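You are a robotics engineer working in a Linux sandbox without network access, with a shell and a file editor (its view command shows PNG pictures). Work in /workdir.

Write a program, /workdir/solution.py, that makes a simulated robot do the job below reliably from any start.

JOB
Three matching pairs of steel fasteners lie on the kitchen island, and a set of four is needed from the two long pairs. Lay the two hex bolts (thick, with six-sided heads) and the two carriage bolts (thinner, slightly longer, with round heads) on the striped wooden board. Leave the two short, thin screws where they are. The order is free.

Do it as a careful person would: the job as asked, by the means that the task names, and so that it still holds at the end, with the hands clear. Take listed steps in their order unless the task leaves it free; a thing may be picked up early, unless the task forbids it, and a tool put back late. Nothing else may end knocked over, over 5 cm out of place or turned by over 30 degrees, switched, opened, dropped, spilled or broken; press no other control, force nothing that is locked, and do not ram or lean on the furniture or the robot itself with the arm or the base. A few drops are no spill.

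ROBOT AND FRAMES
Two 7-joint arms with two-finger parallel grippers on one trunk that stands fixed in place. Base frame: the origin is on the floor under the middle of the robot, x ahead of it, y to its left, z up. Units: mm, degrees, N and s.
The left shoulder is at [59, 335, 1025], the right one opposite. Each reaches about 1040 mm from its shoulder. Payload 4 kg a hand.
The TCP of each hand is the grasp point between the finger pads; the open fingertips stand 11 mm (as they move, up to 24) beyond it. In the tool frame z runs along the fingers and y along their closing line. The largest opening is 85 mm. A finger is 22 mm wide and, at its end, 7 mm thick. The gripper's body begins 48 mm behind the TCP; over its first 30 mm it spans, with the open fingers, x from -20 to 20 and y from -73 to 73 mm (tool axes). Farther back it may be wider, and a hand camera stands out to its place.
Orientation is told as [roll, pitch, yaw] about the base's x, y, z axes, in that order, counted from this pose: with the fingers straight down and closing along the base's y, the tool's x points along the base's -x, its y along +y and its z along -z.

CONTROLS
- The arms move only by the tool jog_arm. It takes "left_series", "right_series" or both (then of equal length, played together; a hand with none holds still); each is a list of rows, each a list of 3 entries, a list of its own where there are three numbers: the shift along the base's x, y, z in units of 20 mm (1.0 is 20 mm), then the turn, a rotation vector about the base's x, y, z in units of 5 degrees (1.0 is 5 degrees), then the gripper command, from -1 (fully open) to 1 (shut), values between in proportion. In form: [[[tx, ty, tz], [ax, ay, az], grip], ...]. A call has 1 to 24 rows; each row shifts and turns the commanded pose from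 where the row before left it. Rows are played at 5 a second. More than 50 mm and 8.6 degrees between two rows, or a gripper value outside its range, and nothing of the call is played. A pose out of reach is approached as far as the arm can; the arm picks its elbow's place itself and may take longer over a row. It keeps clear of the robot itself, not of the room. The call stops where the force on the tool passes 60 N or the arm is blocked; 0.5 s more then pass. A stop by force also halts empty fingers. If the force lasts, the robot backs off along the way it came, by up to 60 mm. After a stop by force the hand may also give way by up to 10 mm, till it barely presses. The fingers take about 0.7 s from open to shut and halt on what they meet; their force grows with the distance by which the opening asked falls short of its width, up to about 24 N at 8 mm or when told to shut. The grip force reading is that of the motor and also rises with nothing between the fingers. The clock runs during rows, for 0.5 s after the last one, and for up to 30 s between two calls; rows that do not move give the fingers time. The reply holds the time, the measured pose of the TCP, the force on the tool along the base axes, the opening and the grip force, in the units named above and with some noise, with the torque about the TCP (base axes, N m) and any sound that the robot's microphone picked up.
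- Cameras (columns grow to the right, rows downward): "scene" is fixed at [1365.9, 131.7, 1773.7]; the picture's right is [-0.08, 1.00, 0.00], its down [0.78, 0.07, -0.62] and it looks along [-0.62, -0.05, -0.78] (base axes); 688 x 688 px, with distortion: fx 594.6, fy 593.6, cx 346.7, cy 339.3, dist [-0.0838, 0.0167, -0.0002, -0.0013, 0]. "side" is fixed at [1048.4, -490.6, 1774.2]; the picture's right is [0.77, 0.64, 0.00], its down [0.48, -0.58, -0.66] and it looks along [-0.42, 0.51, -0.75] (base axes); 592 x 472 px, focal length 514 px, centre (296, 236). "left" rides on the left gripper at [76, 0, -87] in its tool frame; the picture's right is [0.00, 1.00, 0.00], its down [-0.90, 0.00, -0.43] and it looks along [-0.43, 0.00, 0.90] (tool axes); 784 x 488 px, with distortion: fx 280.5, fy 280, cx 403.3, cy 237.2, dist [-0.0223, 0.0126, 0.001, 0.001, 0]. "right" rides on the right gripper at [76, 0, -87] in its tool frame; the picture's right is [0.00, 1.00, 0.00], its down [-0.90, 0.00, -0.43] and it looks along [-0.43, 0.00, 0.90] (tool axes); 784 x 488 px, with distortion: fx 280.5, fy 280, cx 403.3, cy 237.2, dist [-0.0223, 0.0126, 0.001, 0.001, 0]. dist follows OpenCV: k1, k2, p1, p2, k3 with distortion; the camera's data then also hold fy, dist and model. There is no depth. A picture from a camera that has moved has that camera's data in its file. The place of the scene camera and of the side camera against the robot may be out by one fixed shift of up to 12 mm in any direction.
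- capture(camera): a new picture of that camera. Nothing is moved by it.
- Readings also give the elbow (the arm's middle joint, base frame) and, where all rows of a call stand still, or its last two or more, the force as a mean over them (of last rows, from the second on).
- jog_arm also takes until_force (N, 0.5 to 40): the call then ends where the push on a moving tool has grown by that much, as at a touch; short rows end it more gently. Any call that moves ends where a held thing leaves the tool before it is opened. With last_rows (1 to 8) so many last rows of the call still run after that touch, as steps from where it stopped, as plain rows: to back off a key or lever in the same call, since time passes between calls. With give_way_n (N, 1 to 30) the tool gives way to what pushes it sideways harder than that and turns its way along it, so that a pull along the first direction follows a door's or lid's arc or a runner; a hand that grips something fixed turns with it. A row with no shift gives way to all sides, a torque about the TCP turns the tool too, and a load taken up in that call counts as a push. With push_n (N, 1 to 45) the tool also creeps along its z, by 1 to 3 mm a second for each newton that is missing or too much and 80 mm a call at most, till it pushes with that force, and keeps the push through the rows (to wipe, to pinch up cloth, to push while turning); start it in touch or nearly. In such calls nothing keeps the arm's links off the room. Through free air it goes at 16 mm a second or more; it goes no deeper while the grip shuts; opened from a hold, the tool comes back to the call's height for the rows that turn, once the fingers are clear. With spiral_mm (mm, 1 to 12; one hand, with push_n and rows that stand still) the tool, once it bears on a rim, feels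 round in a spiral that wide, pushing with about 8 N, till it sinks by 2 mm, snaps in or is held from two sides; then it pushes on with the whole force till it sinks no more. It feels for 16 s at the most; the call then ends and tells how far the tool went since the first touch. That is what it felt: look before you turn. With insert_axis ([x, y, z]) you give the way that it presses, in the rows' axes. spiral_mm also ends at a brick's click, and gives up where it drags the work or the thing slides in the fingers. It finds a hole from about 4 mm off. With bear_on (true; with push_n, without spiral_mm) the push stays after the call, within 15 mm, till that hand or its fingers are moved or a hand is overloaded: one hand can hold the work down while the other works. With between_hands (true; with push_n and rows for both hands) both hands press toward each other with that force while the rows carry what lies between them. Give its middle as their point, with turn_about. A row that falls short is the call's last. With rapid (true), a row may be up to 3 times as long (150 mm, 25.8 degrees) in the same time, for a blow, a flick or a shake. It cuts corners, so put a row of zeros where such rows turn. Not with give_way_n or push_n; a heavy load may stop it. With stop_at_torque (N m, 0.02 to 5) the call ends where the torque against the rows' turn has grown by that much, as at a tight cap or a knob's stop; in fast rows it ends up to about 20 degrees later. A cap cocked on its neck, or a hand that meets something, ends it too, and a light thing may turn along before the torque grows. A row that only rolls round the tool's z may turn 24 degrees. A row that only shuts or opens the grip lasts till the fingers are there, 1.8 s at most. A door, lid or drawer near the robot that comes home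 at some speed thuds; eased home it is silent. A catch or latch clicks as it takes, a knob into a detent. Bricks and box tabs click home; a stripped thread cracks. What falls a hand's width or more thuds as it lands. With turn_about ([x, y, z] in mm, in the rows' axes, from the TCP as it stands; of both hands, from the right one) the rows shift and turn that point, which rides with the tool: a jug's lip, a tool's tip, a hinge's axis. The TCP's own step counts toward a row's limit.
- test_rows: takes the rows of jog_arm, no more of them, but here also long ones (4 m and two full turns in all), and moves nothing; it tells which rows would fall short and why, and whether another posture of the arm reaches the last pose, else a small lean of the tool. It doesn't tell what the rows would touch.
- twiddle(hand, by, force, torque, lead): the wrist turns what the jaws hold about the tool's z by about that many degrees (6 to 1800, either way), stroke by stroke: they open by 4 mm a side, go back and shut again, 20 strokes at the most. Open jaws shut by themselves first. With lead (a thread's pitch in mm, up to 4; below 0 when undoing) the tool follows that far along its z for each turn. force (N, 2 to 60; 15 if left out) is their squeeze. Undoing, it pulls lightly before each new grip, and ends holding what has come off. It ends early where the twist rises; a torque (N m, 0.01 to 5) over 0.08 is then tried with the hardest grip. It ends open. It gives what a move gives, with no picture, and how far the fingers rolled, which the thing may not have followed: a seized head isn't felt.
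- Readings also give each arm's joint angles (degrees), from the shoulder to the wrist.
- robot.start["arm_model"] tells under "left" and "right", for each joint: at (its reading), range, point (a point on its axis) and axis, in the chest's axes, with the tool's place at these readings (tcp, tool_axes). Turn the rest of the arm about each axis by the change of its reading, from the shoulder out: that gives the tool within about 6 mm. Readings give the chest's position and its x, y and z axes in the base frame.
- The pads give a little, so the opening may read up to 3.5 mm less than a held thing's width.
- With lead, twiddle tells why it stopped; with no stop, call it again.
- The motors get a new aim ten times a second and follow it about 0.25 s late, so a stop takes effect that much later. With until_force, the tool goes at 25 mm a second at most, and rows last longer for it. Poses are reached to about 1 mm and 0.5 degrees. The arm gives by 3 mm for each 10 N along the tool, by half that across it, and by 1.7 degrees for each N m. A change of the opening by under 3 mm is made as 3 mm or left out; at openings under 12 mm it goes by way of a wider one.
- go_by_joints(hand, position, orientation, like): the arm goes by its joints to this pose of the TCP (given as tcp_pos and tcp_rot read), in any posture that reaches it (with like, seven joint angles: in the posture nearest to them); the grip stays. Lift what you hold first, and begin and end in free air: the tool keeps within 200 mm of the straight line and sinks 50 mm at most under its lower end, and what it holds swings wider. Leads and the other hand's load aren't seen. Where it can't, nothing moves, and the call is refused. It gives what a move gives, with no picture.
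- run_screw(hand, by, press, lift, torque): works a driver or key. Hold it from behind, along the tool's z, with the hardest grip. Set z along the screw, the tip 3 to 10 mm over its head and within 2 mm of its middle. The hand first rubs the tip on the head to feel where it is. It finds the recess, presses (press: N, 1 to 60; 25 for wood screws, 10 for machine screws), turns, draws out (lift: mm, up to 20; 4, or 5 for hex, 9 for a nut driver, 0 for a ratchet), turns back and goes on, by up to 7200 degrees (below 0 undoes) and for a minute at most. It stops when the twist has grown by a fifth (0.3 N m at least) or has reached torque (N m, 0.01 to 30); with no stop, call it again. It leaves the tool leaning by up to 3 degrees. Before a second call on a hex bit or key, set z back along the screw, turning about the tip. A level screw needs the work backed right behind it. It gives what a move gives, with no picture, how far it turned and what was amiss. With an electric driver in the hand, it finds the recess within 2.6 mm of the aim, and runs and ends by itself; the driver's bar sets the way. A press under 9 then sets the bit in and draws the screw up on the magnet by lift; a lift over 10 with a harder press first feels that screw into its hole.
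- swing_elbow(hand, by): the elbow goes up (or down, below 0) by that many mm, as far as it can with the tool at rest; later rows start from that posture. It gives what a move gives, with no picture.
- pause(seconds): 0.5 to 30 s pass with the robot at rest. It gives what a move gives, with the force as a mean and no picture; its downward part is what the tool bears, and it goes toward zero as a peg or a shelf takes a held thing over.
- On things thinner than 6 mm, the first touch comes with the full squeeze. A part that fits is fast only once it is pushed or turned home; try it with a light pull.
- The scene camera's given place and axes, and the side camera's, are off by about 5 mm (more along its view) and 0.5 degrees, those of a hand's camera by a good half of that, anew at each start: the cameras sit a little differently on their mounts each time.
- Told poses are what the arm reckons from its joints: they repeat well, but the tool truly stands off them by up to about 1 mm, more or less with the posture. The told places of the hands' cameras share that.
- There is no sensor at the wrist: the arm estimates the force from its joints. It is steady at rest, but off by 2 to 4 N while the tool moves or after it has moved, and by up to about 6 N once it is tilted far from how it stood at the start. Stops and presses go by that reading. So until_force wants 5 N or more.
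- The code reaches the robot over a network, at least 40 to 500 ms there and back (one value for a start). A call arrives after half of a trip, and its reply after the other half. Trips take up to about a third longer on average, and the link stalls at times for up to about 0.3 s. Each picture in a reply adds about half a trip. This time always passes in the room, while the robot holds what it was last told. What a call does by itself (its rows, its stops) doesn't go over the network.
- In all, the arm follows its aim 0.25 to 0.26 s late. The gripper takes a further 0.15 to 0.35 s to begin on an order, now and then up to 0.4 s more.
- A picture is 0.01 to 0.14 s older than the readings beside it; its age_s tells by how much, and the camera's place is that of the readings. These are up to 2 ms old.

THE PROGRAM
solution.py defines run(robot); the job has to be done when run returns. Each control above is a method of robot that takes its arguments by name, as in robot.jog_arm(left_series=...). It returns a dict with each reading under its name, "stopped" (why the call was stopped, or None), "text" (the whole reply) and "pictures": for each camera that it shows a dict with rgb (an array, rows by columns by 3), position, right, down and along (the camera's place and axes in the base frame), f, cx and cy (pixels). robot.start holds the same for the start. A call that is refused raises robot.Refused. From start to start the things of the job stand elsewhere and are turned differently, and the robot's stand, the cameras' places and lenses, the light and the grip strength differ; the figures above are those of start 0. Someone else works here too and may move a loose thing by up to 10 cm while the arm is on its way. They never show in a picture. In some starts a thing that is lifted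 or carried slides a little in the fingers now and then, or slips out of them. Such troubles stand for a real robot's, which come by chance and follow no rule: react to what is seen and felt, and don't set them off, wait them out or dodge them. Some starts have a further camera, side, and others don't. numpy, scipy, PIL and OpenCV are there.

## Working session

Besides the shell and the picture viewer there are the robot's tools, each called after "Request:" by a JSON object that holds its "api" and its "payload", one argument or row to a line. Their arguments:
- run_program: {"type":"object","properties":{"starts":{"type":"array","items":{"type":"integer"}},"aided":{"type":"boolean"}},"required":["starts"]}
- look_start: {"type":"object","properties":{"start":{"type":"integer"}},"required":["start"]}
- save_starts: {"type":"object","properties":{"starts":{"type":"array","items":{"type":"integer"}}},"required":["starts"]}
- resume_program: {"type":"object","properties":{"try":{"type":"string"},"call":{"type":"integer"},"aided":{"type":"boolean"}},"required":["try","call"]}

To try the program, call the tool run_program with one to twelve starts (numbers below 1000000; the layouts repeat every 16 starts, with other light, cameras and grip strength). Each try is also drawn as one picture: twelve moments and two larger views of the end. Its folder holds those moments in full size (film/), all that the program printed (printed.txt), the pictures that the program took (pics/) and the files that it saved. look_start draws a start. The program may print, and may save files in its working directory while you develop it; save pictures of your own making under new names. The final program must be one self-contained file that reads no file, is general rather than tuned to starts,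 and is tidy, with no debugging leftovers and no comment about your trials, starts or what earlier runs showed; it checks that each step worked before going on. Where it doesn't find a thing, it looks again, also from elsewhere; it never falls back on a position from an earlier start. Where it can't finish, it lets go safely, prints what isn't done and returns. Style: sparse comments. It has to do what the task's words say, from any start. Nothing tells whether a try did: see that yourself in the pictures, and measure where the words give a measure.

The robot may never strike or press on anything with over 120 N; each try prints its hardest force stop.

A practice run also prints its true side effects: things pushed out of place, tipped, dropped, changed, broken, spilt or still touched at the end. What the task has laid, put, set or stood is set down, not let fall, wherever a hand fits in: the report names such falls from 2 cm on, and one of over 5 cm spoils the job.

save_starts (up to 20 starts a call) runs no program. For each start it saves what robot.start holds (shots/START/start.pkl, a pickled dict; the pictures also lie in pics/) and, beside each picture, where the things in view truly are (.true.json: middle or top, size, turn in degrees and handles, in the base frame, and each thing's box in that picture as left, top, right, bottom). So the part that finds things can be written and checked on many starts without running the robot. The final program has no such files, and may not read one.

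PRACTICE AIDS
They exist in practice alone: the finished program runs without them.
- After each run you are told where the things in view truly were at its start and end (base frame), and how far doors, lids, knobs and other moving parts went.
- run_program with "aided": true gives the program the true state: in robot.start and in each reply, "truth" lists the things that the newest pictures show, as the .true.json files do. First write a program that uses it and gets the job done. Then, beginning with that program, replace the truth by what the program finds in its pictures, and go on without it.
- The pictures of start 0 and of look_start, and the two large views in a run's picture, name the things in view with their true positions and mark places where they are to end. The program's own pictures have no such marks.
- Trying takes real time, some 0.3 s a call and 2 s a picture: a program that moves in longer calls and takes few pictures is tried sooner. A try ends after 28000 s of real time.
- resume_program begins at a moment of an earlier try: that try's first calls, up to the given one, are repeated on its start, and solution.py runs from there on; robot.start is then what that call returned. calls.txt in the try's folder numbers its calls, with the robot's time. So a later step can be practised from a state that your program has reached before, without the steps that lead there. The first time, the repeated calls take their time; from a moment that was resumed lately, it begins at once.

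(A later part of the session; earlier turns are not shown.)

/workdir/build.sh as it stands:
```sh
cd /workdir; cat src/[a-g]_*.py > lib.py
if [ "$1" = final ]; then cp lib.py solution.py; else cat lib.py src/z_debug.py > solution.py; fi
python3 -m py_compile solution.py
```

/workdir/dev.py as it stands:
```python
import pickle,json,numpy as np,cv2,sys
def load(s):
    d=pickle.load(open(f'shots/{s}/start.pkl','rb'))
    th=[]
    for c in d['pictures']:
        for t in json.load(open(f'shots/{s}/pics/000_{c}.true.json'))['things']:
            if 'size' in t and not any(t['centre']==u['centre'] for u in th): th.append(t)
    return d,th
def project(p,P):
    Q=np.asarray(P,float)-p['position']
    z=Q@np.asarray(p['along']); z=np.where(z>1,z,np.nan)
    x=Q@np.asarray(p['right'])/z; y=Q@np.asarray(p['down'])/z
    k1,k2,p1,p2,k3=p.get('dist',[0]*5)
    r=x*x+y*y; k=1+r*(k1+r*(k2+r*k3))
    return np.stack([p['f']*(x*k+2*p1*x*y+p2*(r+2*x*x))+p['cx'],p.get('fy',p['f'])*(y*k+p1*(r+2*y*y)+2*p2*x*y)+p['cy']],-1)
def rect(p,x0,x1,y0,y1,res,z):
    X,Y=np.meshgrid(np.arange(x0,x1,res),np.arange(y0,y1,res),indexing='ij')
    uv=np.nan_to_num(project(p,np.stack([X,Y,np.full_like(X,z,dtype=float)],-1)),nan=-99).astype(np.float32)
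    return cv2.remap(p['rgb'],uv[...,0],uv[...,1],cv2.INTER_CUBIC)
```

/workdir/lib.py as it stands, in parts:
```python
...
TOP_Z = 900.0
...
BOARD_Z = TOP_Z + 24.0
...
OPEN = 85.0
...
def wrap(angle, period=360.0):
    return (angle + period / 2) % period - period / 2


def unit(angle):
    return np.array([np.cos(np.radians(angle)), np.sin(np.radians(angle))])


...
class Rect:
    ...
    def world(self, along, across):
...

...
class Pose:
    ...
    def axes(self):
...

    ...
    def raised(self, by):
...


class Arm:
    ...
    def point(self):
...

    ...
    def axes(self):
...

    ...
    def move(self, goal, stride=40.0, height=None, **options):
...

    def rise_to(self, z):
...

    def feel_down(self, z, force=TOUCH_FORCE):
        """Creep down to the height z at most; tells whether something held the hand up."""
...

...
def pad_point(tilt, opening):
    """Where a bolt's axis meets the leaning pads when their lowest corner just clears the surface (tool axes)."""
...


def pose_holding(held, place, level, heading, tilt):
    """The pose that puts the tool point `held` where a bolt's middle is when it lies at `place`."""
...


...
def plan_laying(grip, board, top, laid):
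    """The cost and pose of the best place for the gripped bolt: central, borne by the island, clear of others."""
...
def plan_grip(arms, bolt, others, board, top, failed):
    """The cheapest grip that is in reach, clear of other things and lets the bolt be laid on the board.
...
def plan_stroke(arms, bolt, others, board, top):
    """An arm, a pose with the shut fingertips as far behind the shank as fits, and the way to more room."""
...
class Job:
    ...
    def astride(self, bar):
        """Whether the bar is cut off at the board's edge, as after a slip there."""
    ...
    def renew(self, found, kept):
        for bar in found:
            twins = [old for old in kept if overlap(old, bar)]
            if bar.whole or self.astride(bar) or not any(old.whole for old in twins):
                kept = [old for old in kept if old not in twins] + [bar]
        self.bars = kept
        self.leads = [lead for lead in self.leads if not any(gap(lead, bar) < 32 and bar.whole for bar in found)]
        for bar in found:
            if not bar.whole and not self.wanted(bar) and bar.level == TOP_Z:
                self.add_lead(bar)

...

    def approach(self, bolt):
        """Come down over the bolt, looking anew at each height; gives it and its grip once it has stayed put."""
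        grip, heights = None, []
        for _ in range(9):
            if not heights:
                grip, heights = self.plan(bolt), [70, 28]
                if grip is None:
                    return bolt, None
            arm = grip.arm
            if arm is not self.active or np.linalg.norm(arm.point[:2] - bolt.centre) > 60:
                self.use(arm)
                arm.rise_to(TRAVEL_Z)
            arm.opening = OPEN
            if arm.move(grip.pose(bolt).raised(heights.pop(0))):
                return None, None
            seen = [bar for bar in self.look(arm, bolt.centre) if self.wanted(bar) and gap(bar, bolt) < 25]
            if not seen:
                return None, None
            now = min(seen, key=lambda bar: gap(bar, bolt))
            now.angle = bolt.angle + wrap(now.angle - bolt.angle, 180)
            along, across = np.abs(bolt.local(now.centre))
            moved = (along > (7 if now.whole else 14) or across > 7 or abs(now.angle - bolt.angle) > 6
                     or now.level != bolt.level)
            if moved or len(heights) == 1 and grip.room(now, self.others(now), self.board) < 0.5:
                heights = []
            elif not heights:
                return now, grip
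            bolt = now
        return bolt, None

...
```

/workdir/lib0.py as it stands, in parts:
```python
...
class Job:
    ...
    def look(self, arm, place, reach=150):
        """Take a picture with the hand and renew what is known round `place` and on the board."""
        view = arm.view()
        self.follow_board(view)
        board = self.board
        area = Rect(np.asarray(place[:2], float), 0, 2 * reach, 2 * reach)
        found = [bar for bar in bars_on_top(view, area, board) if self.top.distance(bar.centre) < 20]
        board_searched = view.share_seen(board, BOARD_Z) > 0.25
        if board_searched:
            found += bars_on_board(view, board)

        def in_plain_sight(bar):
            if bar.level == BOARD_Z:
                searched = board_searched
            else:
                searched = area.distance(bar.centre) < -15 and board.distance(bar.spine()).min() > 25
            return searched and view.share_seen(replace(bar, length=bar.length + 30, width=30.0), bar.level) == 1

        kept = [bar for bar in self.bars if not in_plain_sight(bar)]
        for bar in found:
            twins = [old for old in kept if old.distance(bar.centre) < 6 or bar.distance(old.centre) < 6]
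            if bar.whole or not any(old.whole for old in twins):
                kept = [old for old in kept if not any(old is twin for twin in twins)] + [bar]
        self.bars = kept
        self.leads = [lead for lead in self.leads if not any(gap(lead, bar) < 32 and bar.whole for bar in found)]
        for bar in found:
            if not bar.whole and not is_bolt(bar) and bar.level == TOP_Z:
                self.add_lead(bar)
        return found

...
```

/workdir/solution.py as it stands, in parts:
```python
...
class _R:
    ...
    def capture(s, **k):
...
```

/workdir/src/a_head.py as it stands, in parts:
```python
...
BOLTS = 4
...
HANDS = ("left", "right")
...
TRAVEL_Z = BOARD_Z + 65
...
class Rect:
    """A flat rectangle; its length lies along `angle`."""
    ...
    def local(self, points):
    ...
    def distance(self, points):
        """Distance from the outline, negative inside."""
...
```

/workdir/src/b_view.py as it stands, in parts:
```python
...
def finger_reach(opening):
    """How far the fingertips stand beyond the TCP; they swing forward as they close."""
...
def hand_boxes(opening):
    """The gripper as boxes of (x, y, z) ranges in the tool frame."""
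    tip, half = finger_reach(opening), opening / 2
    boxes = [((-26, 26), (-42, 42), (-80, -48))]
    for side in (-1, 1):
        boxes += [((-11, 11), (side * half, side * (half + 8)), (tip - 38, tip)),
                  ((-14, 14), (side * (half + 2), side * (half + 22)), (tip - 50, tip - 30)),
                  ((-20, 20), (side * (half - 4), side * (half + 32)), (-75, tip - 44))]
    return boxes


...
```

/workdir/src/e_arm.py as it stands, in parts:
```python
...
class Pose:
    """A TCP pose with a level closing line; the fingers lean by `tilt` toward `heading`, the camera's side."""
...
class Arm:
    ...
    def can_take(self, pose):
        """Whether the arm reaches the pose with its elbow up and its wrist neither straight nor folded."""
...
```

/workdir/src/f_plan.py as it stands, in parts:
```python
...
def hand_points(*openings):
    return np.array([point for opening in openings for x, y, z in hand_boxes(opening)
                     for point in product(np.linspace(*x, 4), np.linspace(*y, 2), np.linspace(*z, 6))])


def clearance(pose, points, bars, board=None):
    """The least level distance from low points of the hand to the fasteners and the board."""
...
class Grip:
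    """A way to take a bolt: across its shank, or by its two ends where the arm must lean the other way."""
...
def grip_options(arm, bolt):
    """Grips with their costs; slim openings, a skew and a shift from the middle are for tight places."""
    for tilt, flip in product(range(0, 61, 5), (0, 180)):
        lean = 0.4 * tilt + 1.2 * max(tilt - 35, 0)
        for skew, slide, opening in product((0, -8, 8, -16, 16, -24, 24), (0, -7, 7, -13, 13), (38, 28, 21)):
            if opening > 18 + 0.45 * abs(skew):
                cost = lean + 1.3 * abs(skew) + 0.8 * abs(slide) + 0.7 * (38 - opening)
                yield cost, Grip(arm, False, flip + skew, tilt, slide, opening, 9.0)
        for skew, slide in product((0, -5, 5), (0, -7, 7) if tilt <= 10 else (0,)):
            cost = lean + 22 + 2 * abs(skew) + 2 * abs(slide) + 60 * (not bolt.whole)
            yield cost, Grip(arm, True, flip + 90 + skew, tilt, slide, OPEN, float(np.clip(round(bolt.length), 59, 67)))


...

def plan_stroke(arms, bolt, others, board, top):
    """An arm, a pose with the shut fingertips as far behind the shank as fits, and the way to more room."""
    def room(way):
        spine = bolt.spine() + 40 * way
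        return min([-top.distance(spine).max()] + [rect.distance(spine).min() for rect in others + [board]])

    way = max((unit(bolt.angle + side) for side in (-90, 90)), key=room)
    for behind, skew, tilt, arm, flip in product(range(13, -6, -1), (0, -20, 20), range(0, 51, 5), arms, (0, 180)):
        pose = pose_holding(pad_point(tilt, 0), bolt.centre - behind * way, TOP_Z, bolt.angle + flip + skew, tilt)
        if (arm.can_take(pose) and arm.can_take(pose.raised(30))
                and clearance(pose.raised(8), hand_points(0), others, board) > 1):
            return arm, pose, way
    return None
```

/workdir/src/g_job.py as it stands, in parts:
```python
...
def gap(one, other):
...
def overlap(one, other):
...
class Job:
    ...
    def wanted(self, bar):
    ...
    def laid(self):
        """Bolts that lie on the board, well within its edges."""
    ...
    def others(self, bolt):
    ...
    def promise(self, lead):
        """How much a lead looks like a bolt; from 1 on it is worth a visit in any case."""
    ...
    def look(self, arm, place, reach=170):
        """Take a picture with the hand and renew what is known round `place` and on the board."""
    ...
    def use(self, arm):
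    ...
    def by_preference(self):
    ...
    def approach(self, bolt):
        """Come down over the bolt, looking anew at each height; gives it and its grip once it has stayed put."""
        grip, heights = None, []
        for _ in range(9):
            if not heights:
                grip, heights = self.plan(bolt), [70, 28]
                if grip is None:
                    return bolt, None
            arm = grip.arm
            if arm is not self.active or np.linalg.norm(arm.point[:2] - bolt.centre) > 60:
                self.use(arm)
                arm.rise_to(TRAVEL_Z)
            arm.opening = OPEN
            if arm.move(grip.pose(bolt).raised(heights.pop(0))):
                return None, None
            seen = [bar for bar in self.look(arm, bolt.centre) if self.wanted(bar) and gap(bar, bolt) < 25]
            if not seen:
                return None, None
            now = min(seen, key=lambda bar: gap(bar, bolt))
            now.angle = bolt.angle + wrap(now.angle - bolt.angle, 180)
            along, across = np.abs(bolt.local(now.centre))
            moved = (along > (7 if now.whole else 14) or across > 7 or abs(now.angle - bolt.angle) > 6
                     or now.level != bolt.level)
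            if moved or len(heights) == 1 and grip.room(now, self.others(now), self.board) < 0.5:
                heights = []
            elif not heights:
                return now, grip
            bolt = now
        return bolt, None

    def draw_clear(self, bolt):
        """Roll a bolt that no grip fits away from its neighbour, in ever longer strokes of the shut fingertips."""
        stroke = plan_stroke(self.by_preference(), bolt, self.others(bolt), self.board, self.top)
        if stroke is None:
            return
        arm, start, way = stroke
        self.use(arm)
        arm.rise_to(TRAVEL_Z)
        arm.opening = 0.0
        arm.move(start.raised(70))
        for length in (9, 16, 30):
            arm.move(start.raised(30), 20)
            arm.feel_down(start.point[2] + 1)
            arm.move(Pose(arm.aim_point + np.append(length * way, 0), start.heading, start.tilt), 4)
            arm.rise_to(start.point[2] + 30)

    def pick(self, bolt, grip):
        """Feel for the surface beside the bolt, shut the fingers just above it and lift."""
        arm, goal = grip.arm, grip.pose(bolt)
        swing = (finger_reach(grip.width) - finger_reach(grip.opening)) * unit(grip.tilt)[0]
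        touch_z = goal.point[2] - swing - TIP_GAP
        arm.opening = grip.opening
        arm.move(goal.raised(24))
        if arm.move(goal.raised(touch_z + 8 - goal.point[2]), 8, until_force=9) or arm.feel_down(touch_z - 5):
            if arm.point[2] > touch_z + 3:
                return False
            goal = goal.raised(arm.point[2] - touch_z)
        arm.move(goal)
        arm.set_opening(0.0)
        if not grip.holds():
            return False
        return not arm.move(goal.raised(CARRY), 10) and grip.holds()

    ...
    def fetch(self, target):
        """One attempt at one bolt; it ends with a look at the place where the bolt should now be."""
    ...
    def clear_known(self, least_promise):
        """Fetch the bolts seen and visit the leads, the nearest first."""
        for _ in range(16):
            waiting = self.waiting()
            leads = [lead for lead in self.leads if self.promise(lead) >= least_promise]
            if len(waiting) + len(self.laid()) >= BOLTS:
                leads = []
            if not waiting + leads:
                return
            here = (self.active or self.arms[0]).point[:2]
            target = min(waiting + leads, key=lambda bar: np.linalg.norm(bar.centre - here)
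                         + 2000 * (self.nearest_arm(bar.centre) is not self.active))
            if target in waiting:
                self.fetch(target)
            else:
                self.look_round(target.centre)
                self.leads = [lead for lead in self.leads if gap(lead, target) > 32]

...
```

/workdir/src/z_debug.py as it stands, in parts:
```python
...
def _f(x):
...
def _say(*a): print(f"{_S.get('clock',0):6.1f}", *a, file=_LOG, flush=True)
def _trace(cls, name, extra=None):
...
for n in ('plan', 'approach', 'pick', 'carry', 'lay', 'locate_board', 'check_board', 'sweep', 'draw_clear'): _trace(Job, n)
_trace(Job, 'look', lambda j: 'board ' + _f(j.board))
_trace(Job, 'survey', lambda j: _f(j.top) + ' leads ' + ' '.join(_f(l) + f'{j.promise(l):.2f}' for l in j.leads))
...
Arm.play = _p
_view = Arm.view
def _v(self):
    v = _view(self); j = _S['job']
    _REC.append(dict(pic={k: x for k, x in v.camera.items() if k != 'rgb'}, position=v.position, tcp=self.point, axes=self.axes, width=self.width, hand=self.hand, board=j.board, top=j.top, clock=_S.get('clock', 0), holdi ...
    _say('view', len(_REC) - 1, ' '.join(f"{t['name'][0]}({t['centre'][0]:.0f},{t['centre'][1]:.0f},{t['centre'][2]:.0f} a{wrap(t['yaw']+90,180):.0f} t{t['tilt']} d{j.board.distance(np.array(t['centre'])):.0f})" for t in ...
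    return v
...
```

View /workdir/o.png

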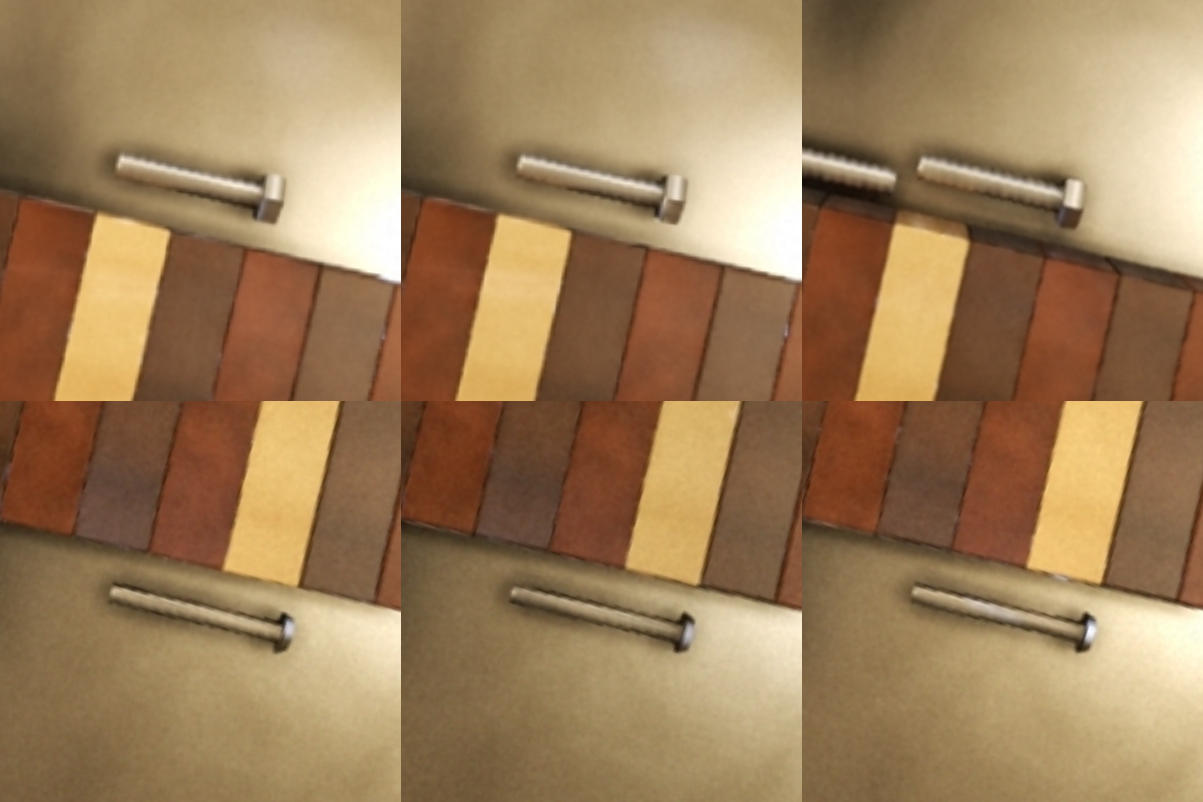

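```bash
cd /workdir && cat t_plan.py | head -40; ls shots; sed -n 1,5p runs/009_start4/calls.txt | cut -c1-300; sed -n 24,42p runs/009_start4/calls.txt | cut -c1-260
```

```text
from dev import load
from lib import *
import pickle,time
res=pickle.load(open('bt.pkl','rb'))
class R: pass
for s in range(16):
    d,th=load(s); r=R(); r.start=d; arms=[Arm(r,h) for h in HANDS]; top=res[s,'scene'][1]
    rect=lambda t: Rect(np.array(t['centre'][:2]),t['yaw']+90,t['size'][1],t['size'][0])
    board=[rect(t) for t in th if 'board' in t['name']][0]; bars=[rect(t) for t in th if 'board' not in t['name']]; laid=[]; o=''; t0=time.time()
    for b in [b for b in bars if b.length>50]:
        bars=[x for x in bars if x is not b]
        g=plan_grip(sorted(arms,key=lambda a:np.linalg.norm(a.shoulder[:2]-b.centre)),b,bars,board,top,laid,[])
        if g is None: o+=' NONE'; continue
        c,p=plan_laying(g,board,top,laid); pl=(p.point+p.axes@g.held)[:2]; laid.append(Rect(pl,p.heading+90*g.endwise,b.length,10,level=BOARD_Z))
        o+=f" | {g.arm.hand[0]}{'E' if g.endwise else 'A'} sk{wrap(g.turn,90):.0f} t{g.tilt}/{p.tilt} s{g.slide} o{g.opening:.0f} m{-board.distance(pl):.0f}"
    print(s,o,round(time.time()-t0,1))
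0
1
10
11
12
13
14
15
16
17
18
19
2
20
21
22
23
24
25
26
27
28
29
3
30
31
4
5
6
7
8
9
1 8.0 s go_by_joints
2 15.5 s go_by_joints
3 15.6 s capture
4 15.8 s capture
5 25.2 s jog_arm
24 57.2 s capture
25 59.9 s jog_arm
26 61.3 s jog_arm
27 64.8 s jog_arm
28 66.2 s jog_arm
29 67.2 s jog_arm
30 68.2 s jog_arm
31 71.4 s jog_arm
32 73.2 s jog_arm
33 74.3 s jog_arm
34 75.3 s jog_arm
35 78.8 s jog_arm
36 81.2 s jog_arm
37 82.2 s jog_arm
38 83.4 s jog_arm
39 84.9 s jog_arm
40 85.0 s capture
41 87.5 s jog_arm
42 88.9 s jog_arm
```

```bash
cd /workdir && cat > t9.py <<'E'
from dev import load
from rv import *
class R: pass
d,th=load(4); r=R(); r.start=d; arms=[Arm(r,h) for h in HANDS][::-1]
board=Rect(np.array([803.,-40]),102.5,380,250); top=Rect(np.array([739.,-34]),90,1100,480)
for b in (Rect(np.array([808.,-251]),12,61,10),Rect(np.array([806.,172]),14,66,8),Rect(np.array([741.,-258]),13,61,10)):
    arm,p,way=plan_stroke(arms,b,[],board,top); print(arm.hand,p,way,board.distance(b.centre), b.local(p.point+p.axes@pad_point(p.tilt,0)))
E
python3 t9.py; ls runs/009_start4/pics | head -20; ls runs/009_start4/film
```

```text
right Pose(point=array([ 803.35856414, -244.83018348,  927.31843576]), heading=12, tilt=15) [ 0.20791169 -0.9781476 ] 17.08065557199646 (np.float64(-1.1754381004576112e-14), np.float64(6.9999999999999885))
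left Pose(point=array([804.71549506, 164.46544154, 927.60977577]), heading=14, tilt=20) [-0.2419219   0.97029573] 16.325434667611574 (np.float64(1.4931162651412495e-15), np.float64(-7.0))
right Pose(point=array([ 739.32491065, -258.38672485,  926.1499868 ]), heading=13, tilt=5) [ 0.22495105 -0.97437006] 9.413273487983105 (np.float64(0.0), np.float64(0.0))
000_left.json
000_left.png
000_right.json
000_right.png
000_scene.json
000_scene.png
000_side.json
000_side.png
005_scene.json
005_scene.png
006_side.json
006_side.png
009_right.json
009_right.png
012_right.json
012_right.png
014_right.json
014_right.png
016_right.json
016_right.png
00_0s.png
01_79s.png
02_134s.png
03_275s.png
04_511s.png
05_702s.png
06_923s.png
07_1114s.png
08_1518s.png
09_2036s.png
10_2260s.png
11_2613s.png
```

View /workdir/runs/009_start4/film/01_79s.png

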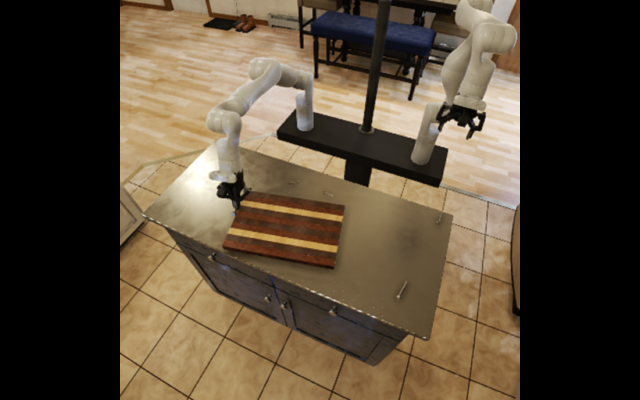

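```bash
cd /workdir && sh build.sh && cat > exp_tail.py <<'E'

def mk(robot, hand):
    st = dict(robot.start)
    st.setdefault('chest axes', np.eye(3)); st.setdefault('chest position', [0, 0, 1024.7])
    class R:
        start = st
        def __getattr__(s, n): return getattr(robot, n)
    if 'arm_model' not in st:
        st['arm_model'] = {h: {'point': [None, np.array([59, s * 335, 0.])]} for h, s in (('left', 1), ('right', -1))}
    a = Arm(R(), hand); a.opening = a.width if a.width < 84 else OPEN
    return a
def truth(robot, cam):
    r = robot.capture(camera=cam)
    return ' '.join(f"{t['name'][:3]}{np.round(t['centre'],1)} y{t['yaw']} t{t['tilt']}" for t in r['truth'] if 'screw' not in t['name'])
E
cat lib.py exp_tail.py - > solution.py <<'E'
def run(robot):
    print(list(robot.start))
    arm = mk(robot, 'right')
    bolt = Rect(np.array([808., -252]), 13, 61, 10); way = unit(13 - 90)
    arm.opening = 0.0
    for behind in (-30, -15, -8, 0, 7):
        p = pose_holding(pad_point(15, 0), bolt.centre - behind * way, TOP_Z, 13, 15)
        arm.move(p.raised(30)); t = arm.feel_down(p.point[2] - 5)
        print(behind, t, arm.point - p.point, arm.width, arm.reply['right_contact_force'], arm.reply['stopped'], truth(robot, 'right'))
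        arm.rise_to(p.point[2] + 30)
E
```

```text
(no output)
```

Request:
{"api": "resume_program", "payload": {
  "try": "009_start4",
  "call": 24,
  "aided": true
}}

```text
start 4: the program crashed; ended at 65 s after 3 calls; force stops 0; side effects: island is still touched; picture: runs/010_start4/film.png
truly, at the start (base frame, mm): hex bolt middle [689.0, -408.0, 909.0], turned -125.0 degrees; striped board middle [803.0, -40.0, 912.0], turned 13.0 degrees; hex bolt middle [831.0, -379.0, 909.0], turned 93.0 degrees; carriage bolt middle [542.0, 459.0, 907.0], turned 81.0 degrees; carriage bolt middle [866.0, 395.0, 907.0], turned 78.0 degrees; machine screw middle [601.0, -117.0, 905.0], turned 40.0 degrees; machine screw middle [600.0, 33.0, 905.0], turned 0.0 degrees
truly, at the end (base frame, mm): hex bolt middle [689.0, -408.0, 909.0], turned -125.0 degrees; striped board middle [803.0, -40.0, 912.0], turned 13.0 degrees; hex bolt middle [808.0, -252.0, 909.0], turned 103.0 degrees; carriage bolt middle [542.0, 459.0, 907.0], turned 81.0 degrees; carriage bolt middle [866.0, 395.0, 907.0], turned 78.0 degrees; island left drawer middle [825.0, -283.0, 767.0], slid to 0.0 (shut 0.0, open 280.0); machine screw middle [601.0, -117.0, 905.0], turned 40.0 degrees; machine screw middle [600.0, 33.0, 905.0], turned 0.0 degrees; island cart middle [738.0, -35.0, 507.0], turned 90.0 degrees
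truly, parts that move: island left drawer slides from 0 (shut) to 280 (open) mm: 0 at the start, 0 to 0 on the way, 0 at the end
['stopped', 'text', 'clock', 'left_tcp_pos', 'left_tcp_rot', 'left_contact_force', 'left_ft_torque', 'left_gripper_width', 'left_gripper_force', 'left_joint angles', 'left_elbow', 'right_tcp_pos', 'right_tcp_rot', 'right_contact_force', 'right_ft_torque', 'right_gripper_width', 'right_gripper_force', 'right_joint angles', 'right_elbow', 'chest position', 'chest axes', 'taken', 'truth', 'pictures', 'arm_model']
Traceback (most recent call last):
  File "solution.py", line 1190, in run
    print(behind, t, arm.point - p.point, arm.width, arm.reply['right_contact_force'], arm.reply['stopped'], truth(robot, 'right'))
                                                                                                             ~~~~~^^^^^^^^^^^^^^^^
  File "solution.py", line 1181, in truth
    return ' '.join(f"{t['name'][:3]}{np.round(t['centre'],1)} y{t['yaw']} t{t['tilt']}" for t in r['truth'] if 'screw' not in t['name'])
           ~~~~~~~~^^^^^^^^^^^^^^^^^^^^^^^^^^^^^^^^^^^^^^^^^^^^^^^^^^^^^^^^^^^^^^^^^^^^^^^^^^^^^^^^^^^^^^^^^^^^^^^^^^^^^^^^^^^^^^^^^^^^^^
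  File "solution.py", line 1181, in <genexpr>
    return ' '.join(f"{t['name'][:3]}{np.round(t['centre'],1)} y{t['yaw']} t{t['tilt']}" for t in r['truth'] if 'screw' not in t['name'])
                                                                 ~^^^^^^^
KeyError: 'yaw'
```

```bash
cd /workdir && sed -i "s/if 'screw' not in t\['name'\])/if 'bolt' in t['name'] or 'board' in t['name'])/" exp_tail.py solution.py
```

```text
(no output)
```

Request:
{"api": "resume_program", "payload": {
  "try": "009_start4",
  "call": 24,
  "aided": true
}}

```text
start 4: the program ran to its end; ended at 93 s after 20 calls; force stops 0; side effects: none; picture: runs/011_start4/film.png
truly, at the start (base frame, mm): hex bolt middle [689.0, -408.0, 909.0], turned -125.0 degrees; striped board middle [803.0, -40.0, 912.0], turned 13.0 degrees; hex bolt middle [831.0, -379.0, 909.0], turned 93.0 degrees; carriage bolt middle [542.0, 459.0, 907.0], turned 81.0 degrees; carriage bolt middle [866.0, 395.0, 907.0], turned 78.0 degrees; machine screw middle [601.0, -117.0, 905.0], turned 40.0 degrees; machine screw middle [600.0, 33.0, 905.0], turned 0.0 degrees
truly, at the end (base frame, mm): hex bolt middle [689.0, -408.0, 909.0], turned -125.0 degrees; striped board middle [803.0, -40.0, 912.0], turned 13.0 degrees; hex bolt middle [807.0, -249.0, 909.0], turned 99.0 degrees; carriage bolt middle [542.0, 459.0, 907.0], turned 81.0 degrees; carriage bolt middle [866.0, 395.0, 907.0], turned 78.0 degrees; island left drawer middle [825.0, -283.0, 767.0], slid to 0.0 (shut 0.0, open 280.0); machine screw middle [601.0, -117.0, 905.0], turned 40.0 degrees; machine screw middle [600.0, 33.0, 905.0], turned 0.0 degrees; island cart middle [738.0, -35.0, 507.0], turned 90.0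 degrees
truly, parts that move: island left drawer slides from 0 (shut) to 280 (open) mm: 0 at the start, 0 to 0 on the way, 0 at the end
['stopped', 'text', 'clock', 'left_tcp_pos', 'left_tcp_rot', 'left_contact_force', 'left_ft_torque', 'left_gripper_width', 'left_gripper_force', 'left_joint angles', 'left_elbow', 'right_tcp_pos', 'right_tcp_rot', 'right_contact_force', 'right_ft_torque', 'right_gripper_width', 'right_gripper_force', 'right_joint angles', 'right_elbow', 'chest position', 'chest axes', 'taken', 'truth', 'pictures', 'arm_model']
-30 True [ 0.12521808 -0.0361802  -1.51843576] 0.0 [-0.6, -0.1, 4.6] stopped in row 24 (right hand): the force on the tool changed by as much as was asked; the commanded pose now lies on the row's line, as far along as the tool got hex[ 689. -408.  909.] y-125.0 t0 str[803. -40. 912.] y13.0 t0 hex[ 808. -252.  909.] y103.0 t0 car[542. 459. 907.] y81.0 t0 car[866. 395. 907.] y78.0 t0
-15 True [-0.50051611  0.24826883 -1.41843576] 0.0 [-1.4, 1.6, 2.3] stopped in row 24 (right hand): the force on the tool changed by as much as was asked; the commanded pose now lies on the row's line, as far along as the tool got hex[ 689. -408.  909.] y-125.0 t0 str[803. -40. 912.] y13.0 t0 hex[ 808. -251.  909.] y102.0 t0 car[542. 459. 907.] y81.0 t0 car[866. 395. 907.] y78.0 t0
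-8 True [ 0.37414127 -0.07232163  2.98156424] 0.0 [1.1, 0.0, 2.3] stopped in row 22 (right hand): the force on the tool changed by as much as was asked; the commanded pose now lies on the row's line, as far along as the tool got hex[ 689. -408.  909.] y-125.0 t0 str[803. -40. 912.] y13.0 t0 hex[ 807. -249.  909.] y99.0 t0 car[542. 459. 907.] y81.0 t0 car[866. 395. 907.] y78.0 t0
0 True [0.37374971 0.63271785 9.88156424] 0.0 [1.0, 0.5, 3.9] stopped in row 17 (right hand): the force on the tool changed by as much as was asked; the commanded pose now lies on the row's line, as far along as the tool got hex[ 689. -408.  909.] y-125.0 t0 str[803. -40. 912.] y13.0 t0 hex[ 807. -249.  909.] y99.0 t0 car[542. 459. 907.] y81.0 t0 car[866. 395. 907.] y78.0 t0
7 True [-0.25159291 -1.4878726   9.88156424] 0.0 [0.8, -0.3, 2.7] stopped in row 16 (right hand): the force on the tool changed by as much as was asked; the commanded pose now lies on the row's line, as far along as the tool got hex[ 689. -408.  909.] y-125.0 t0 str[803. -40. 912.] y13.0 t0 hex[ 807. -249.  909.] y99.0 t0 car[542. 459. 907.] y81.0 t0 car[866. 395. 907.] y78.0 t0
```

```bash
cd /workdir && sed -n 160,200p runs/009_start9/trace.txt | cut -c1-220; grep -c . runs/009_start9/trace.txt; grep -E " pick " runs/009_start9/trace.txt | cut -c1-150; grep -n -B1 -A1 -E "^[0-9]+ (5[45]|22[67])\.[0-9] s" runs/009_start9/calls.txt; grep -E "^[0-9]+ (52[12]|110[56])\.[0-9] s" runs/009_start4/calls.txt
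```

```text
 249.3 approach [<733,204 a13 L66 W8 s0.67>] -> [<739,205 a14 L53 W10 s0.82 cut> G(l END turn265 t10 sl-7 o85.0)] 
 255.0 feel_down [907.7] -> True z 912.4 F [-0.8, -2.1, 0.9]
 257.9 STOP stopped in row 1 (left hand): the held thing left the tool; the commanded pose is now the measured one [740.4 216.6 932.8] 6.0
 257.9 set_opening [0.0] -> stopped in row 1 (left hand): the held thing left the tool;  w 6.0 z 932.8 F [1.3, -0.7, 0.3]
 257.9 pick [<739,205 a14 L53 W10 s0.82 cut> G(l END turn265 t10 sl-7 o85.0)] -> False 
 259.5 feel_down [910.0] -> True z 932.8 F [1.1, -0.6, -1.8]
 261.0 set_opening [85.0] -> None w 85.2 z 932.6 F [1.2, -0.7, -2.0]
 265.9 view 48 h(665,-199,909 a1 t0 d8) c(711,197,907 a9 t0 d6) l [ 668.  182. 1039.] [25.3, 33.0, 10.2, 66.1, 7.3, 65.3, -39.0]
 265.9 look [l [742. 207.] 200] -> [<711,197 a10 L67 W8 s0.62 cut> <753,13 a-22 L66 W10 s0 B>] board <778,3 a92 L380 W250 s0.87>
 265.9 plan [<711,197 a10 L67 W8 s0.62 cut>] -> G(l END turn85 t0 sl7 o85.0) 
 272.1 view 49 h(665,-199,909 a1 t0 d8) c(711,197,907 a9 t0 d6) l [711. 205. 988.] [14.4, 56.8, 17.2, 26.0, -14.4, 98.3, -101.4]
 272.1 look [l [711. 197.]] -> [<709,201 a8 L73 W12 s0.85 cut>] board <778,3 a92 L380 W250 s0.87>
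 273.9 view 50 h(665,-199,909 a1 t0 d8) c(711,197,907 a9 t0 d6) l [709. 208. 946.] [15.3, 55.7, 17.0, 36.2, -13.9, 89.5, -98.9]
 273.9 look [l [709. 201.]] -> [<704,203 a8 L82 W6 s1.1 cut>] board <778,3 a92 L380 W250 s0.87>
 273.9 approach [<711,197 a10 L67 W8 s0.62 cut>] -> [<704,203 a8 L82 W6 s1.1 cut> G(l END turn85 t0 sl7 o85.0)] 
 279.9 feel_down [906.0] -> True z 910.4 F [0.7, -0.2, -0.4]
 282.6 LAG [ 1.1 -0.3  6. ] [15.7, 54.9, 16.7, 42.1, -13.7, 84.4, -96.8]
 282.6 set_opening [0.0] -> None w 6.0 z 923.8 F [0.9, -1.4, 8.5]
 282.6 pick [<704,203 a8 L82 W6 s1.1 cut> G(l END turn85 t0 sl7 o85.0)] -> False 
 284.1 feel_down [910.0] -> True z 923.8 F [1.2, -1.7, 1.3]
 285.8 set_opening [85.0] -> None w 84.8 z 923.5 F [1.4, -2.0, -0.7]
 290.3 view 51 h(665,-199,909 a1 t0 d8) c(674,193,907 a4 t0 d4) l [ 628.  178. 1039.] [26.9, 27.7, 8.8, 74.8, 9.4, 62.2, -41.3]
 290.3 look [l [704. 203.] 200] -> [<674,197 a2 L67 W9 s0.48> <753,14 a-21 L65 W11 s0 B>] board <778,3 a92 L380 W250 s0.87>
 290.3 plan [<674,197 a2 L67 W9 s0.48>] -> G(l END turn270 t10 sl-7 o85.0) 
 298.4 LAG [-1.8 -0.8 -1.2] [-2.2, 47.1, -22.6, 49.3, 6.7, 82.7, 73.9]
 298.4 view 52 h(665,-199,909 a1 t0 d8) c(674,193,907 a4 t0 d4) l [672. 206. 989.] [-2.2, 47.1, -22.6, 49.3, 6.7, 82.7, 73.9]
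 298.4 look [l [674. 197.]] -> [<673,200 a4 L74 W5 s0.37>] board <778,3 a92 L380 W250 s0.87>
 300.1 LAG [-1.6 -0.5 -1.7] [-3.0, 47.9, -22.3, 55.7, 6.8, 75.7, 73.3]
 300.1 view 53 h(665,-199,909 a1 t0 d8) c(674,193,907 a4 t0 d4) l [671. 209. 946.] [-3.0, 47.9, -22.3, 55.7, 6.8, 75.7, 73.3]
 300.1 look [l [673. 200.]] -> [] board <778,3 a92 L380 W250 s0.87>
 300.1 approach [<674,197 a2 L67 W9 s0.48>] -> [None None] 
 305.5 LAG [-1.7 -0.9 -1.5] [28.4, 23.9, 7.8, 81.0, 11.0, 60.0, -43.6]
 305.5 view 54 h(665,-199,909 a1 t0 d8) c(674,193,907 a4 t0 d4) l [ 597.  173. 1038.] [28.4, 23.9, 7.8, 81.0, 11.0, 60.0, -43.6]
 305.5 look [l [674. 197.] 200] -> [<753,13 a-21 L66 W11 s0 B>] board <778,3 a92 L380 W250 s0.87>
 308.9 LAG [-1.7 -0.3 -2.2] [1.3, 1.2, 14.3, 83.0, -0.2, 95.6, 12.9]
 309.9 LAG [-1.7 -0.5 -1.9] [1.3, 1.3, 14.2, 82.9, -0.1, 95.7, 12.8]
 312.2 view 55 h(665,-199,909 a1 t0 d8) c(674,193,907 a4 t0 d4) r [ 429. -246. 1040.] [-1.0, 0.9, -1.8, 110.5, -17.5, 56.1, 56.7]
 312.2 look [r [ 481. -187.] 200] -> [<639,-198 a38 L28 W17 s0.89 cut> <567,-151 a-48 L41 W7 s0.89>] board <778,3 a92 L380 W250 s0.87>
 314.9 view 56 h(665,-199,909 a1 t0 d8) c(674,193,907 a4 t0 d4) r [ 607. -257. 1040.] [0.3, 23.2, 0.2, 81.7, -15.1, 61.0, 48.2]
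 314.9 look [r [ 666. -204.] 200] -> [<666,-199 a1 L60 W11 s1.2> <569,-151 a-50 L42 W7 s0.87>] board <778,3 a92 L380 W250 s0.87>
 314.9 plan [<666,-199 a1 L60 W11 s1.2>] -> G(r END turn85 t0 sl-7 o85.0) 
820
  49.5 pick [<637,-253 a16 L64 W11 s1.3> G(r across turn0 t15 sl0 o38)] -> True 
 189.8 pick [<601,404 a-78 L67 W10 s1.3> G(l across turn180 t15 sl0 o38)] -> True 
 219.8 pick [<727,318 a71 L62 W10 s1.3> G(l across turn0 t10 sl0 o38)] -> True 
 257.9 pick [<739,205 a14 L53 W10 s0.82 cut> G(l END turn265 t10 sl-7 o85.0)] -> False 
 282.6 pick [<704,203 a8 L82 W6 s1.1 cut> G(l END turn85 t0 sl7 o85.0)] -> False 
1156.4 pick [<665,-199 a2 L63 W10 s1.3> G(r across turn24 t10 sl-13 o38)] -> False 
1178.1 pick [<670,-203 a14 L61 W11 s0.98 cut> G(r END turn85 t10 sl-7 o85.0)] -> False 
1203.0 pick [<673,-206 a9 L61 W6 s1.3> G(r END turn265 t0 sl7 o85.0)] -> False 
1227.3 pick [<699,-201 a3 L61 W5 s0.77> G(r END turn265 t0 sl7 o85.0)] -> False 
1335.1 pick [<650,-387 a-82 L65 W15 s1.5> G(r across turn0 t10 sl0 o38)] -> True 
21-21 53.1 s jog_arm
22:22 54.5 s jog_arm
23:23 55.8 s jog_arm
24:24 55.9 s capture
25-25 59.8 s jog_arm
--
121-121 224.9 s jog_arm
122:122 226.1 s jog_arm
123:123 227.6 s jog_arm
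124:124 227.6 s capture
125-125 234.2 s jog_arm
290 522.0 s jog_arm
291 522.1 s capture
640 1106.2 s jog_arm
641 1106.3 s capture
```

```bash
cd /workdir && cp -r src src_v2 && python3 - <<'E'
import re
def sub(fn, old, new):
    s = open(fn).read(); assert s.count(old) == 1, (fn, old, s.count(old)); open(fn, 'w').write(s.replace(old, new))
sub('src/b_view.py', '''    """The gripper as boxes of (x, y, z) ranges in the tool frame."""
    tip, half = finger_reach(opening), opening / 2
    boxes = [((-26, 26), (-42, 42), (-80, -48))]
    for side in (-1, 1):
        boxes += [((-11, 11), (side * half, side * (half + 8)), (tip - 38, tip)),
                  ((-14, 14), (side * (half + 2), side * (half + 22)), (tip - 50, tip - 30)),
''', '''    """The gripper as boxes of (x, y, z) ranges in the tool frame; the fingers thicken from the tip up."""
    tip, half = finger_reach(opening), opening / 2
    boxes = [((-26, 26), (-42, 42), (-80, -48))]
    for side in (-1, 1):
        boxes += [((-11, 11), (side * half, side * (half + 7.5 + 0.4 * rise)), (tip - rise - 6, tip - rise))
                  for rise in range(0, 30, 4)]
        boxes += [((-14, 14), (side * (half + 2), side * (half + 22)), (tip - 50, tip - 30)),
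''')
sub('src/f_plan.py', "np.linspace(*y, 2), np.linspace(*z, 6))])", "y, np.arange(z[1], z[0], -6))])")
sub('src/f_plan.py', '''        for skew, slide in product((0, -5, 5), (0, -7, 7) if tilt <= 10 else (0,)):
            cost = lean + 22 + 2 * abs(skew) + 2 * abs(slide) + 60 * (not bolt.whole)
            yield cost, Grip(arm, True, flip + 90 + skew, tilt, slide, OPEN, float(np.clip(round(bolt.length), 59, 67)))
''', '''        for skew in (0, -5, 5):
            cost = lean + 22 + 2 * abs(skew) + 60 * (not bolt.whole)
            yield cost, Grip(arm, True, flip + 90 + skew, tilt, 0, OPEN, float(np.clip(round(bolt.length), 59, 67)))
''')
s = open('src/f_plan.py').read()
s = s[:s.index('def plan_stroke')] + '''def plan_stroke(arms, bolt, others, board, top):
    """An arm, a pose with the shut fingertips as far behind the shank as fits, and a stroke toward more room.

    A bolt rolls back under the fingertips at half their speed, so the stroke is twice their overlap.
    """
    def room(way):
        spine = bolt.spine() + 40 * way
        return min([-top.distance(spine).max()] + [rect.distance(spine).min() for rect in others + [board]])

    way = max((unit(bolt.angle + side) for side in (-90, 90)), key=room)
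    for behind, (turn, half), tilt, arm, flip in product(range(22, 0, -1), ((0, 7.5), (90, 11), (-25, 10), (25, 10)),
                                                         range(0, 51, 5), arms, (0, 180)):
        place = bolt.centre - (behind - half) * way
        pose = pose_holding(pad_point(tilt, 0), place, TOP_Z, bolt.angle + turn + flip, tilt)
        if (arm.can_take(pose) and arm.can_take(pose.raised(30))
                and clearance(pose.raised(11), hand_points(0), others, board) > 0):
            return arm, pose, np.clip(2 * behind, 6, 28) * way
    return None


'''
open('src/f_plan.py', 'w').write(s)
s = open('src/g_job.py').read()
a, b = s.index('    def draw_clear'), s.index('    def pick')
s = s[:a] + '''    def draw_clear(self, bolt):
        """Roll a bolt that no grip fits away from its neighbour with the shut fingertips."""
        plan = plan_stroke(self.by_preference(), bolt, self.others(bolt), self.board, self.top)
        if plan is None:
            return
        arm, start, stroke = plan
        self.use(arm)
        arm.rise_to(TRAVEL_Z)
        arm.opening = 0.0
        arm.move(start.raised(70))
        arm.move(start.raised(26), 20)
        press = {"push_n": 9} if arm.feel_down(start.point[2]) else {}
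        arm.move(Pose(arm.aim_point + np.append(stroke, 0), start.heading, start.tilt), 2, **press)

''' + s[b:]
open('src/g_job.py', 'w').write(s)
sub('src/g_job.py', '''            seen = [bar for bar in self.look(arm, bolt.centre) if self.wanted(bar) and gap(bar, bolt) < 25]
''', '''            found = self.look(arm, bolt.centre)
            seen = [bar for bar in found if self.wanted(bar) and gap(bar, bolt) < 25]
''')
sub('src/g_job.py', '''        for _ in range(16):
            waiting = self.waiting()
            leads = [lead for lead in self.leads if self.promise(lead) >= least_promise]
            if len(waiting) + len(self.laid()) >= BOLTS:
                leads = []
''', '''        tried = []
        for _ in range(24):
            leads = [lead for lead in self.leads if self.promise(lead) >= least_promise]
            if len(self.waiting()) + len(self.laid()) >= BOLTS:
                leads = []
            waiting = [bar for bar in self.waiting() if sum(gap(bar, old) < 40 for old in tried) < 6]
''')
sub('src/g_job.py', '''                self.fetch(target)
            else:''', '''                tried.append(target)
                self.fetch(target)
            else:''')
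E
sed -n '/def move/,/return stopped/p' src/e_arm.py
```

```text
    def move(self, goal, stride=40.0, height=None, **options):
        stopped = self.follow(self.path(goal, stride, height), **options)
        if not stopped and np.linalg.norm(self.point - self.aim_point) > 2.5:
            stopped = self.rest(2)
            self.aim_point, self.aim_axes = self.point, self.axes
        return stopped
```

```bash
cd /workdir && python3 - <<'E'
def sub(fn, old, new):
    s = open(fn).read(); assert s.count(old) == 1, (fn, old, s.count(old)); open(fn, 'w').write(s.replace(old, new))
s = open('src/g_job.py').read()
a, b = s.index('    def approach'), s.index('    def draw_clear')
s = s[:a] + '''    def look_again(self, arm, bolt):
        """The bolt as it is seen from close by, None if it is gone; what the picture cuts off is taken as before."""
        seen = [bar for bar in self.look(arm, bolt.centre) if self.wanted(bar) and gap(bar, bolt) < 25]
        if not seen:
            behind_board = self.board.distance(bolt.centre) < 30 and any(overlap(bar, bolt) for bar in self.waiting())
            return bolt if behind_board and bolt.whole else None
        now = min(seen, key=lambda bar: gap(bar, bolt))
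        now = replace(now, angle=bolt.angle + wrap(now.angle - bolt.angle, 180))
        along, across = bolt.local(now.centre)
        if bolt.whole and not now.whole and abs(along) < 14:
            return replace(now, centre=bolt.world(0.0, across), length=bolt.length, whole=True)
        return now

    def approach(self, bolt):
        """Come down over the bolt, looking anew at each height; gives it and its grip once it has stayed put."""
        grip, heights = None, []
        for _ in range(9):
            if not heights:
                grip, heights = self.plan(bolt), [70, 28]
                if grip is None:
                    return bolt, None
            arm = grip.arm
            if arm is not self.active or np.linalg.norm(arm.point[:2] - bolt.centre) > 60:
                self.use(arm)
                arm.rise_to(TRAVEL_Z)
            arm.opening = OPEN
            stopped = arm.move(grip.pose(bolt).raised(heights.pop(0)))
            now = None if stopped else self.look_again(arm, bolt)
            if now is None:
                return None, None
            moved = gap(now, bolt) > 8 or abs(now.angle - bolt.angle) > 6 or now.level != bolt.level
            if moved or len(heights) == 1 and grip.room(now, self.others(now), self.board) < 0.5:
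                heights = []
            elif not heights:
                return now, grip
            bolt = now
        return bolt, None

''' + s[b:]
open('src/g_job.py', 'w').write(s)
sub('src/g_job.py', "if bar.whole or self.astride(bar) or not any(old.whole for old in twins):", "if bar.whole or not any(old.whole for old in twins):")
sub('src/z_debug.py', "_trace(Job, 'look', ", "_ps = plan_stroke\ndef plan_stroke(*a):\n    r = _ps(*a); _say('stroke', r and (r[0].hand, _f(r[1]), np.round(r[2], 1))); return r\n_trace(Job, 'look', ")
sub('src/z_debug.py', "d{j.board.distance(np.array(t['centre'])):.0f})", "d{_tb(j).distance(np.array(t['centre'])):.1f})")
sub('src/z_debug.py', "_view = Arm.view\n", """def _tb(j):
    t = [t for t in _S.get('truth') or [] if 'board' in t['name']]
    return Rect(np.array(t[0]['centre'][:2]), t[0]['yaw'] + 90, 380, 250) if t else j.board
_view = Arm.view
""")
E
sh build.sh && echo 'DROPS=[(8,0,27),(12,10,27),(18,0,27),(3,60,27)]' >> solution.py
cat > t_plan.py <<'E'
from dev import load
from lib import *
import pickle,time
res=pickle.load(open('bt.pkl','rb'))
class R: pass
for s in range(16):
    d,th=load(s); r=R(); r.start=d; arms=[Arm(r,h) for h in HANDS]; top=res[s,'scene'][1]
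    rect=lambda t: Rect(np.array(t['centre'][:2]),t['yaw']+90,t['size'][1],t['size'][0])
    board=[rect(t) for t in th if 'board' in t['name']][0]; bars=[rect(t) for t in th if 'board' not in t['name'] and ('bolt' in t['name'] or 'screw' in t['name'])]; laid=[]; o=''; t0=time.time()
    for b in [b for b in bars if b.length>50]:
        bars=[x for x in bars if x is not b]
        g=plan_grip(sorted(arms,key=lambda a:np.linalg.norm(a.shoulder[:2]-b.centre)),b,bars+laid,board,top,[])
        if g is None: o+=' NONE'; continue
        c,p=plan_laying(g,board,top,laid); pl=(p.point+p.axes@g.held)[:2]; laid.append(Rect(pl,p.heading+90*g.endwise,b.length,10,level=BOARD_Z))
        o+=f" | {g.arm.hand[0]}{'E' if g.endwise else 'A'} sk{wrap(g.turn,90):.0f} t{g.tilt}/{p.tilt} s{g.slide} o{g.opening:.0f} m{-board.distance(pl):.0f}"
    print(s,np.round(board.centre),round(board.angle),o,round(time.time()-t0,1))
E
python3 t_plan.py
```

```text
0 [941.   0.] 92  | rA sk8 t35/35 s0 o38 m78 | rA sk0 t40/40 s0 o38 m83 | lA sk0 t35/35 s0 o38 m83 | lA sk0 t40/40 s0 o38 m50 2.4
1 [836.  52.] -82  | rA sk0 t25/25 s0 o38 m83 | rA sk0 t30/30 s0 o38 m83 | lA sk0 t15/15 s0 o38 m92 | lA sk-8 t35/35 s0 o38 m83 2.1
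2 [806.  89.] 85  | rA sk0 t25/25 s0 o38 m83 | rA sk8 t35/35 s0 o38 m111 | lA sk0 t10/10 s0 o38 m83 | lA sk0 t25/25 s0 o38 m78 2.9
3 [859.   7.] 265  | rA sk0 t25/25 s0 o38 m83 | rA sk0 t20/20 s0 o38 m78 | lA sk0 t25/25 s0 o38 m83 | lA sk0 t25/25 s0 o38 m92 0.8
4 [803. -40.] 103  | rA sk0 t15/15 s0 o38 m83 | rA sk0 t20/20 s0 o38 m111 | lA sk0 t15/15 s0 o38 m83 | lA sk0 t25/25 s0 o38 m83 0.7
5 [777.  30.] 0  | rA sk0 t5/5 s0 o38 m83 | rA sk0 t25/25 s0 o38 m125 | lA sk0 t25/25 s0 o38 m83 | lA sk0 t30/30 s0 o38 m83 2.9
6 [810.   2.] 92  | rA sk0 t20/20 s0 o38 m97 | rA sk0 t25/25 s0 o38 m97 | lA sk0 t15/15 s0 o38 m78 | lE sk0 t30/35 s0 o85 m83 2.5
7 [806.  47.] -88  | rA sk-8 t40/40 s-7 o38 m125 | rA sk0 t20/20 s0 o38 m83 | lA sk0 t10/10 s0 o38 m83 | lA sk0 t25/25 s0 o38 m83 3.2
8 [824. -51.] 185  | rA sk0 t10/10 s0 o38 m97 | rA sk0 t15/15 s0 o38 m83 | lA sk0 t35/35 s0 o38 m125 | lE sk0 t30/50 s0 o85 m83 3.5
9 [778.   0.] 92  | rA sk0 t15/15 s0 o38 m97 | rA sk0 t20/20 s0 o38 m97 | lA sk0 t10/10 s0 o38 m78 | lA sk0 t25/25 s0 o38 m83 2.3
10 [810.  65.] 92  | rA sk0 t25/25 s0 o38 m97 | rA sk0 t35/35 s0 o38 m111 | lE sk0 t30/30 s0 o85 m97 | lE sk0 t30/30 s0 o85 m78 4.5
11 [831.  31.] 93  | rA sk0 t25/25 s0 o38 m97 | rA sk0 t20/20 s0 o38 m83 | lA sk0 t15/15 s0 o38 m83 | lA sk0 t25/25 s0 o38 m78 1.2
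12 [780.  60.] 89  | rA sk16 t35/35 s0 o38 m125 | rA sk0 t15/15 s0 o38 m83 | lA sk0 t10/10 s0 o38 m83 | lA sk0 t20/20 s0 o38 m83 1.7
13 [692. 118.] 229  | lA sk16 t35/35 s0 o38 m125 | lA sk-16 t50/50 s0 o38 m97 | rA sk0 t0/0 s0 o38 m83 | rA sk0 t5/5 s0 o38 m92 2.4
14 [469. 677.] 137  | lA sk0 t0/0 s0 o38 m125 | lA sk0 t0/0 s0 o38 m120 | lA sk0 t0/0 s0 o38 m120 | lA sk0 t10/10 s0 o38 m64 3.5
15 [801.  50.] 92  | rE sk0 t20/20 s0 o85 m83 | rE sk0 t40/30 s0 o85 m125 | lA sk0 t10/10 s0 o38 m83 | lA sk0 t25/25 s0 o38 m78 1.6
```

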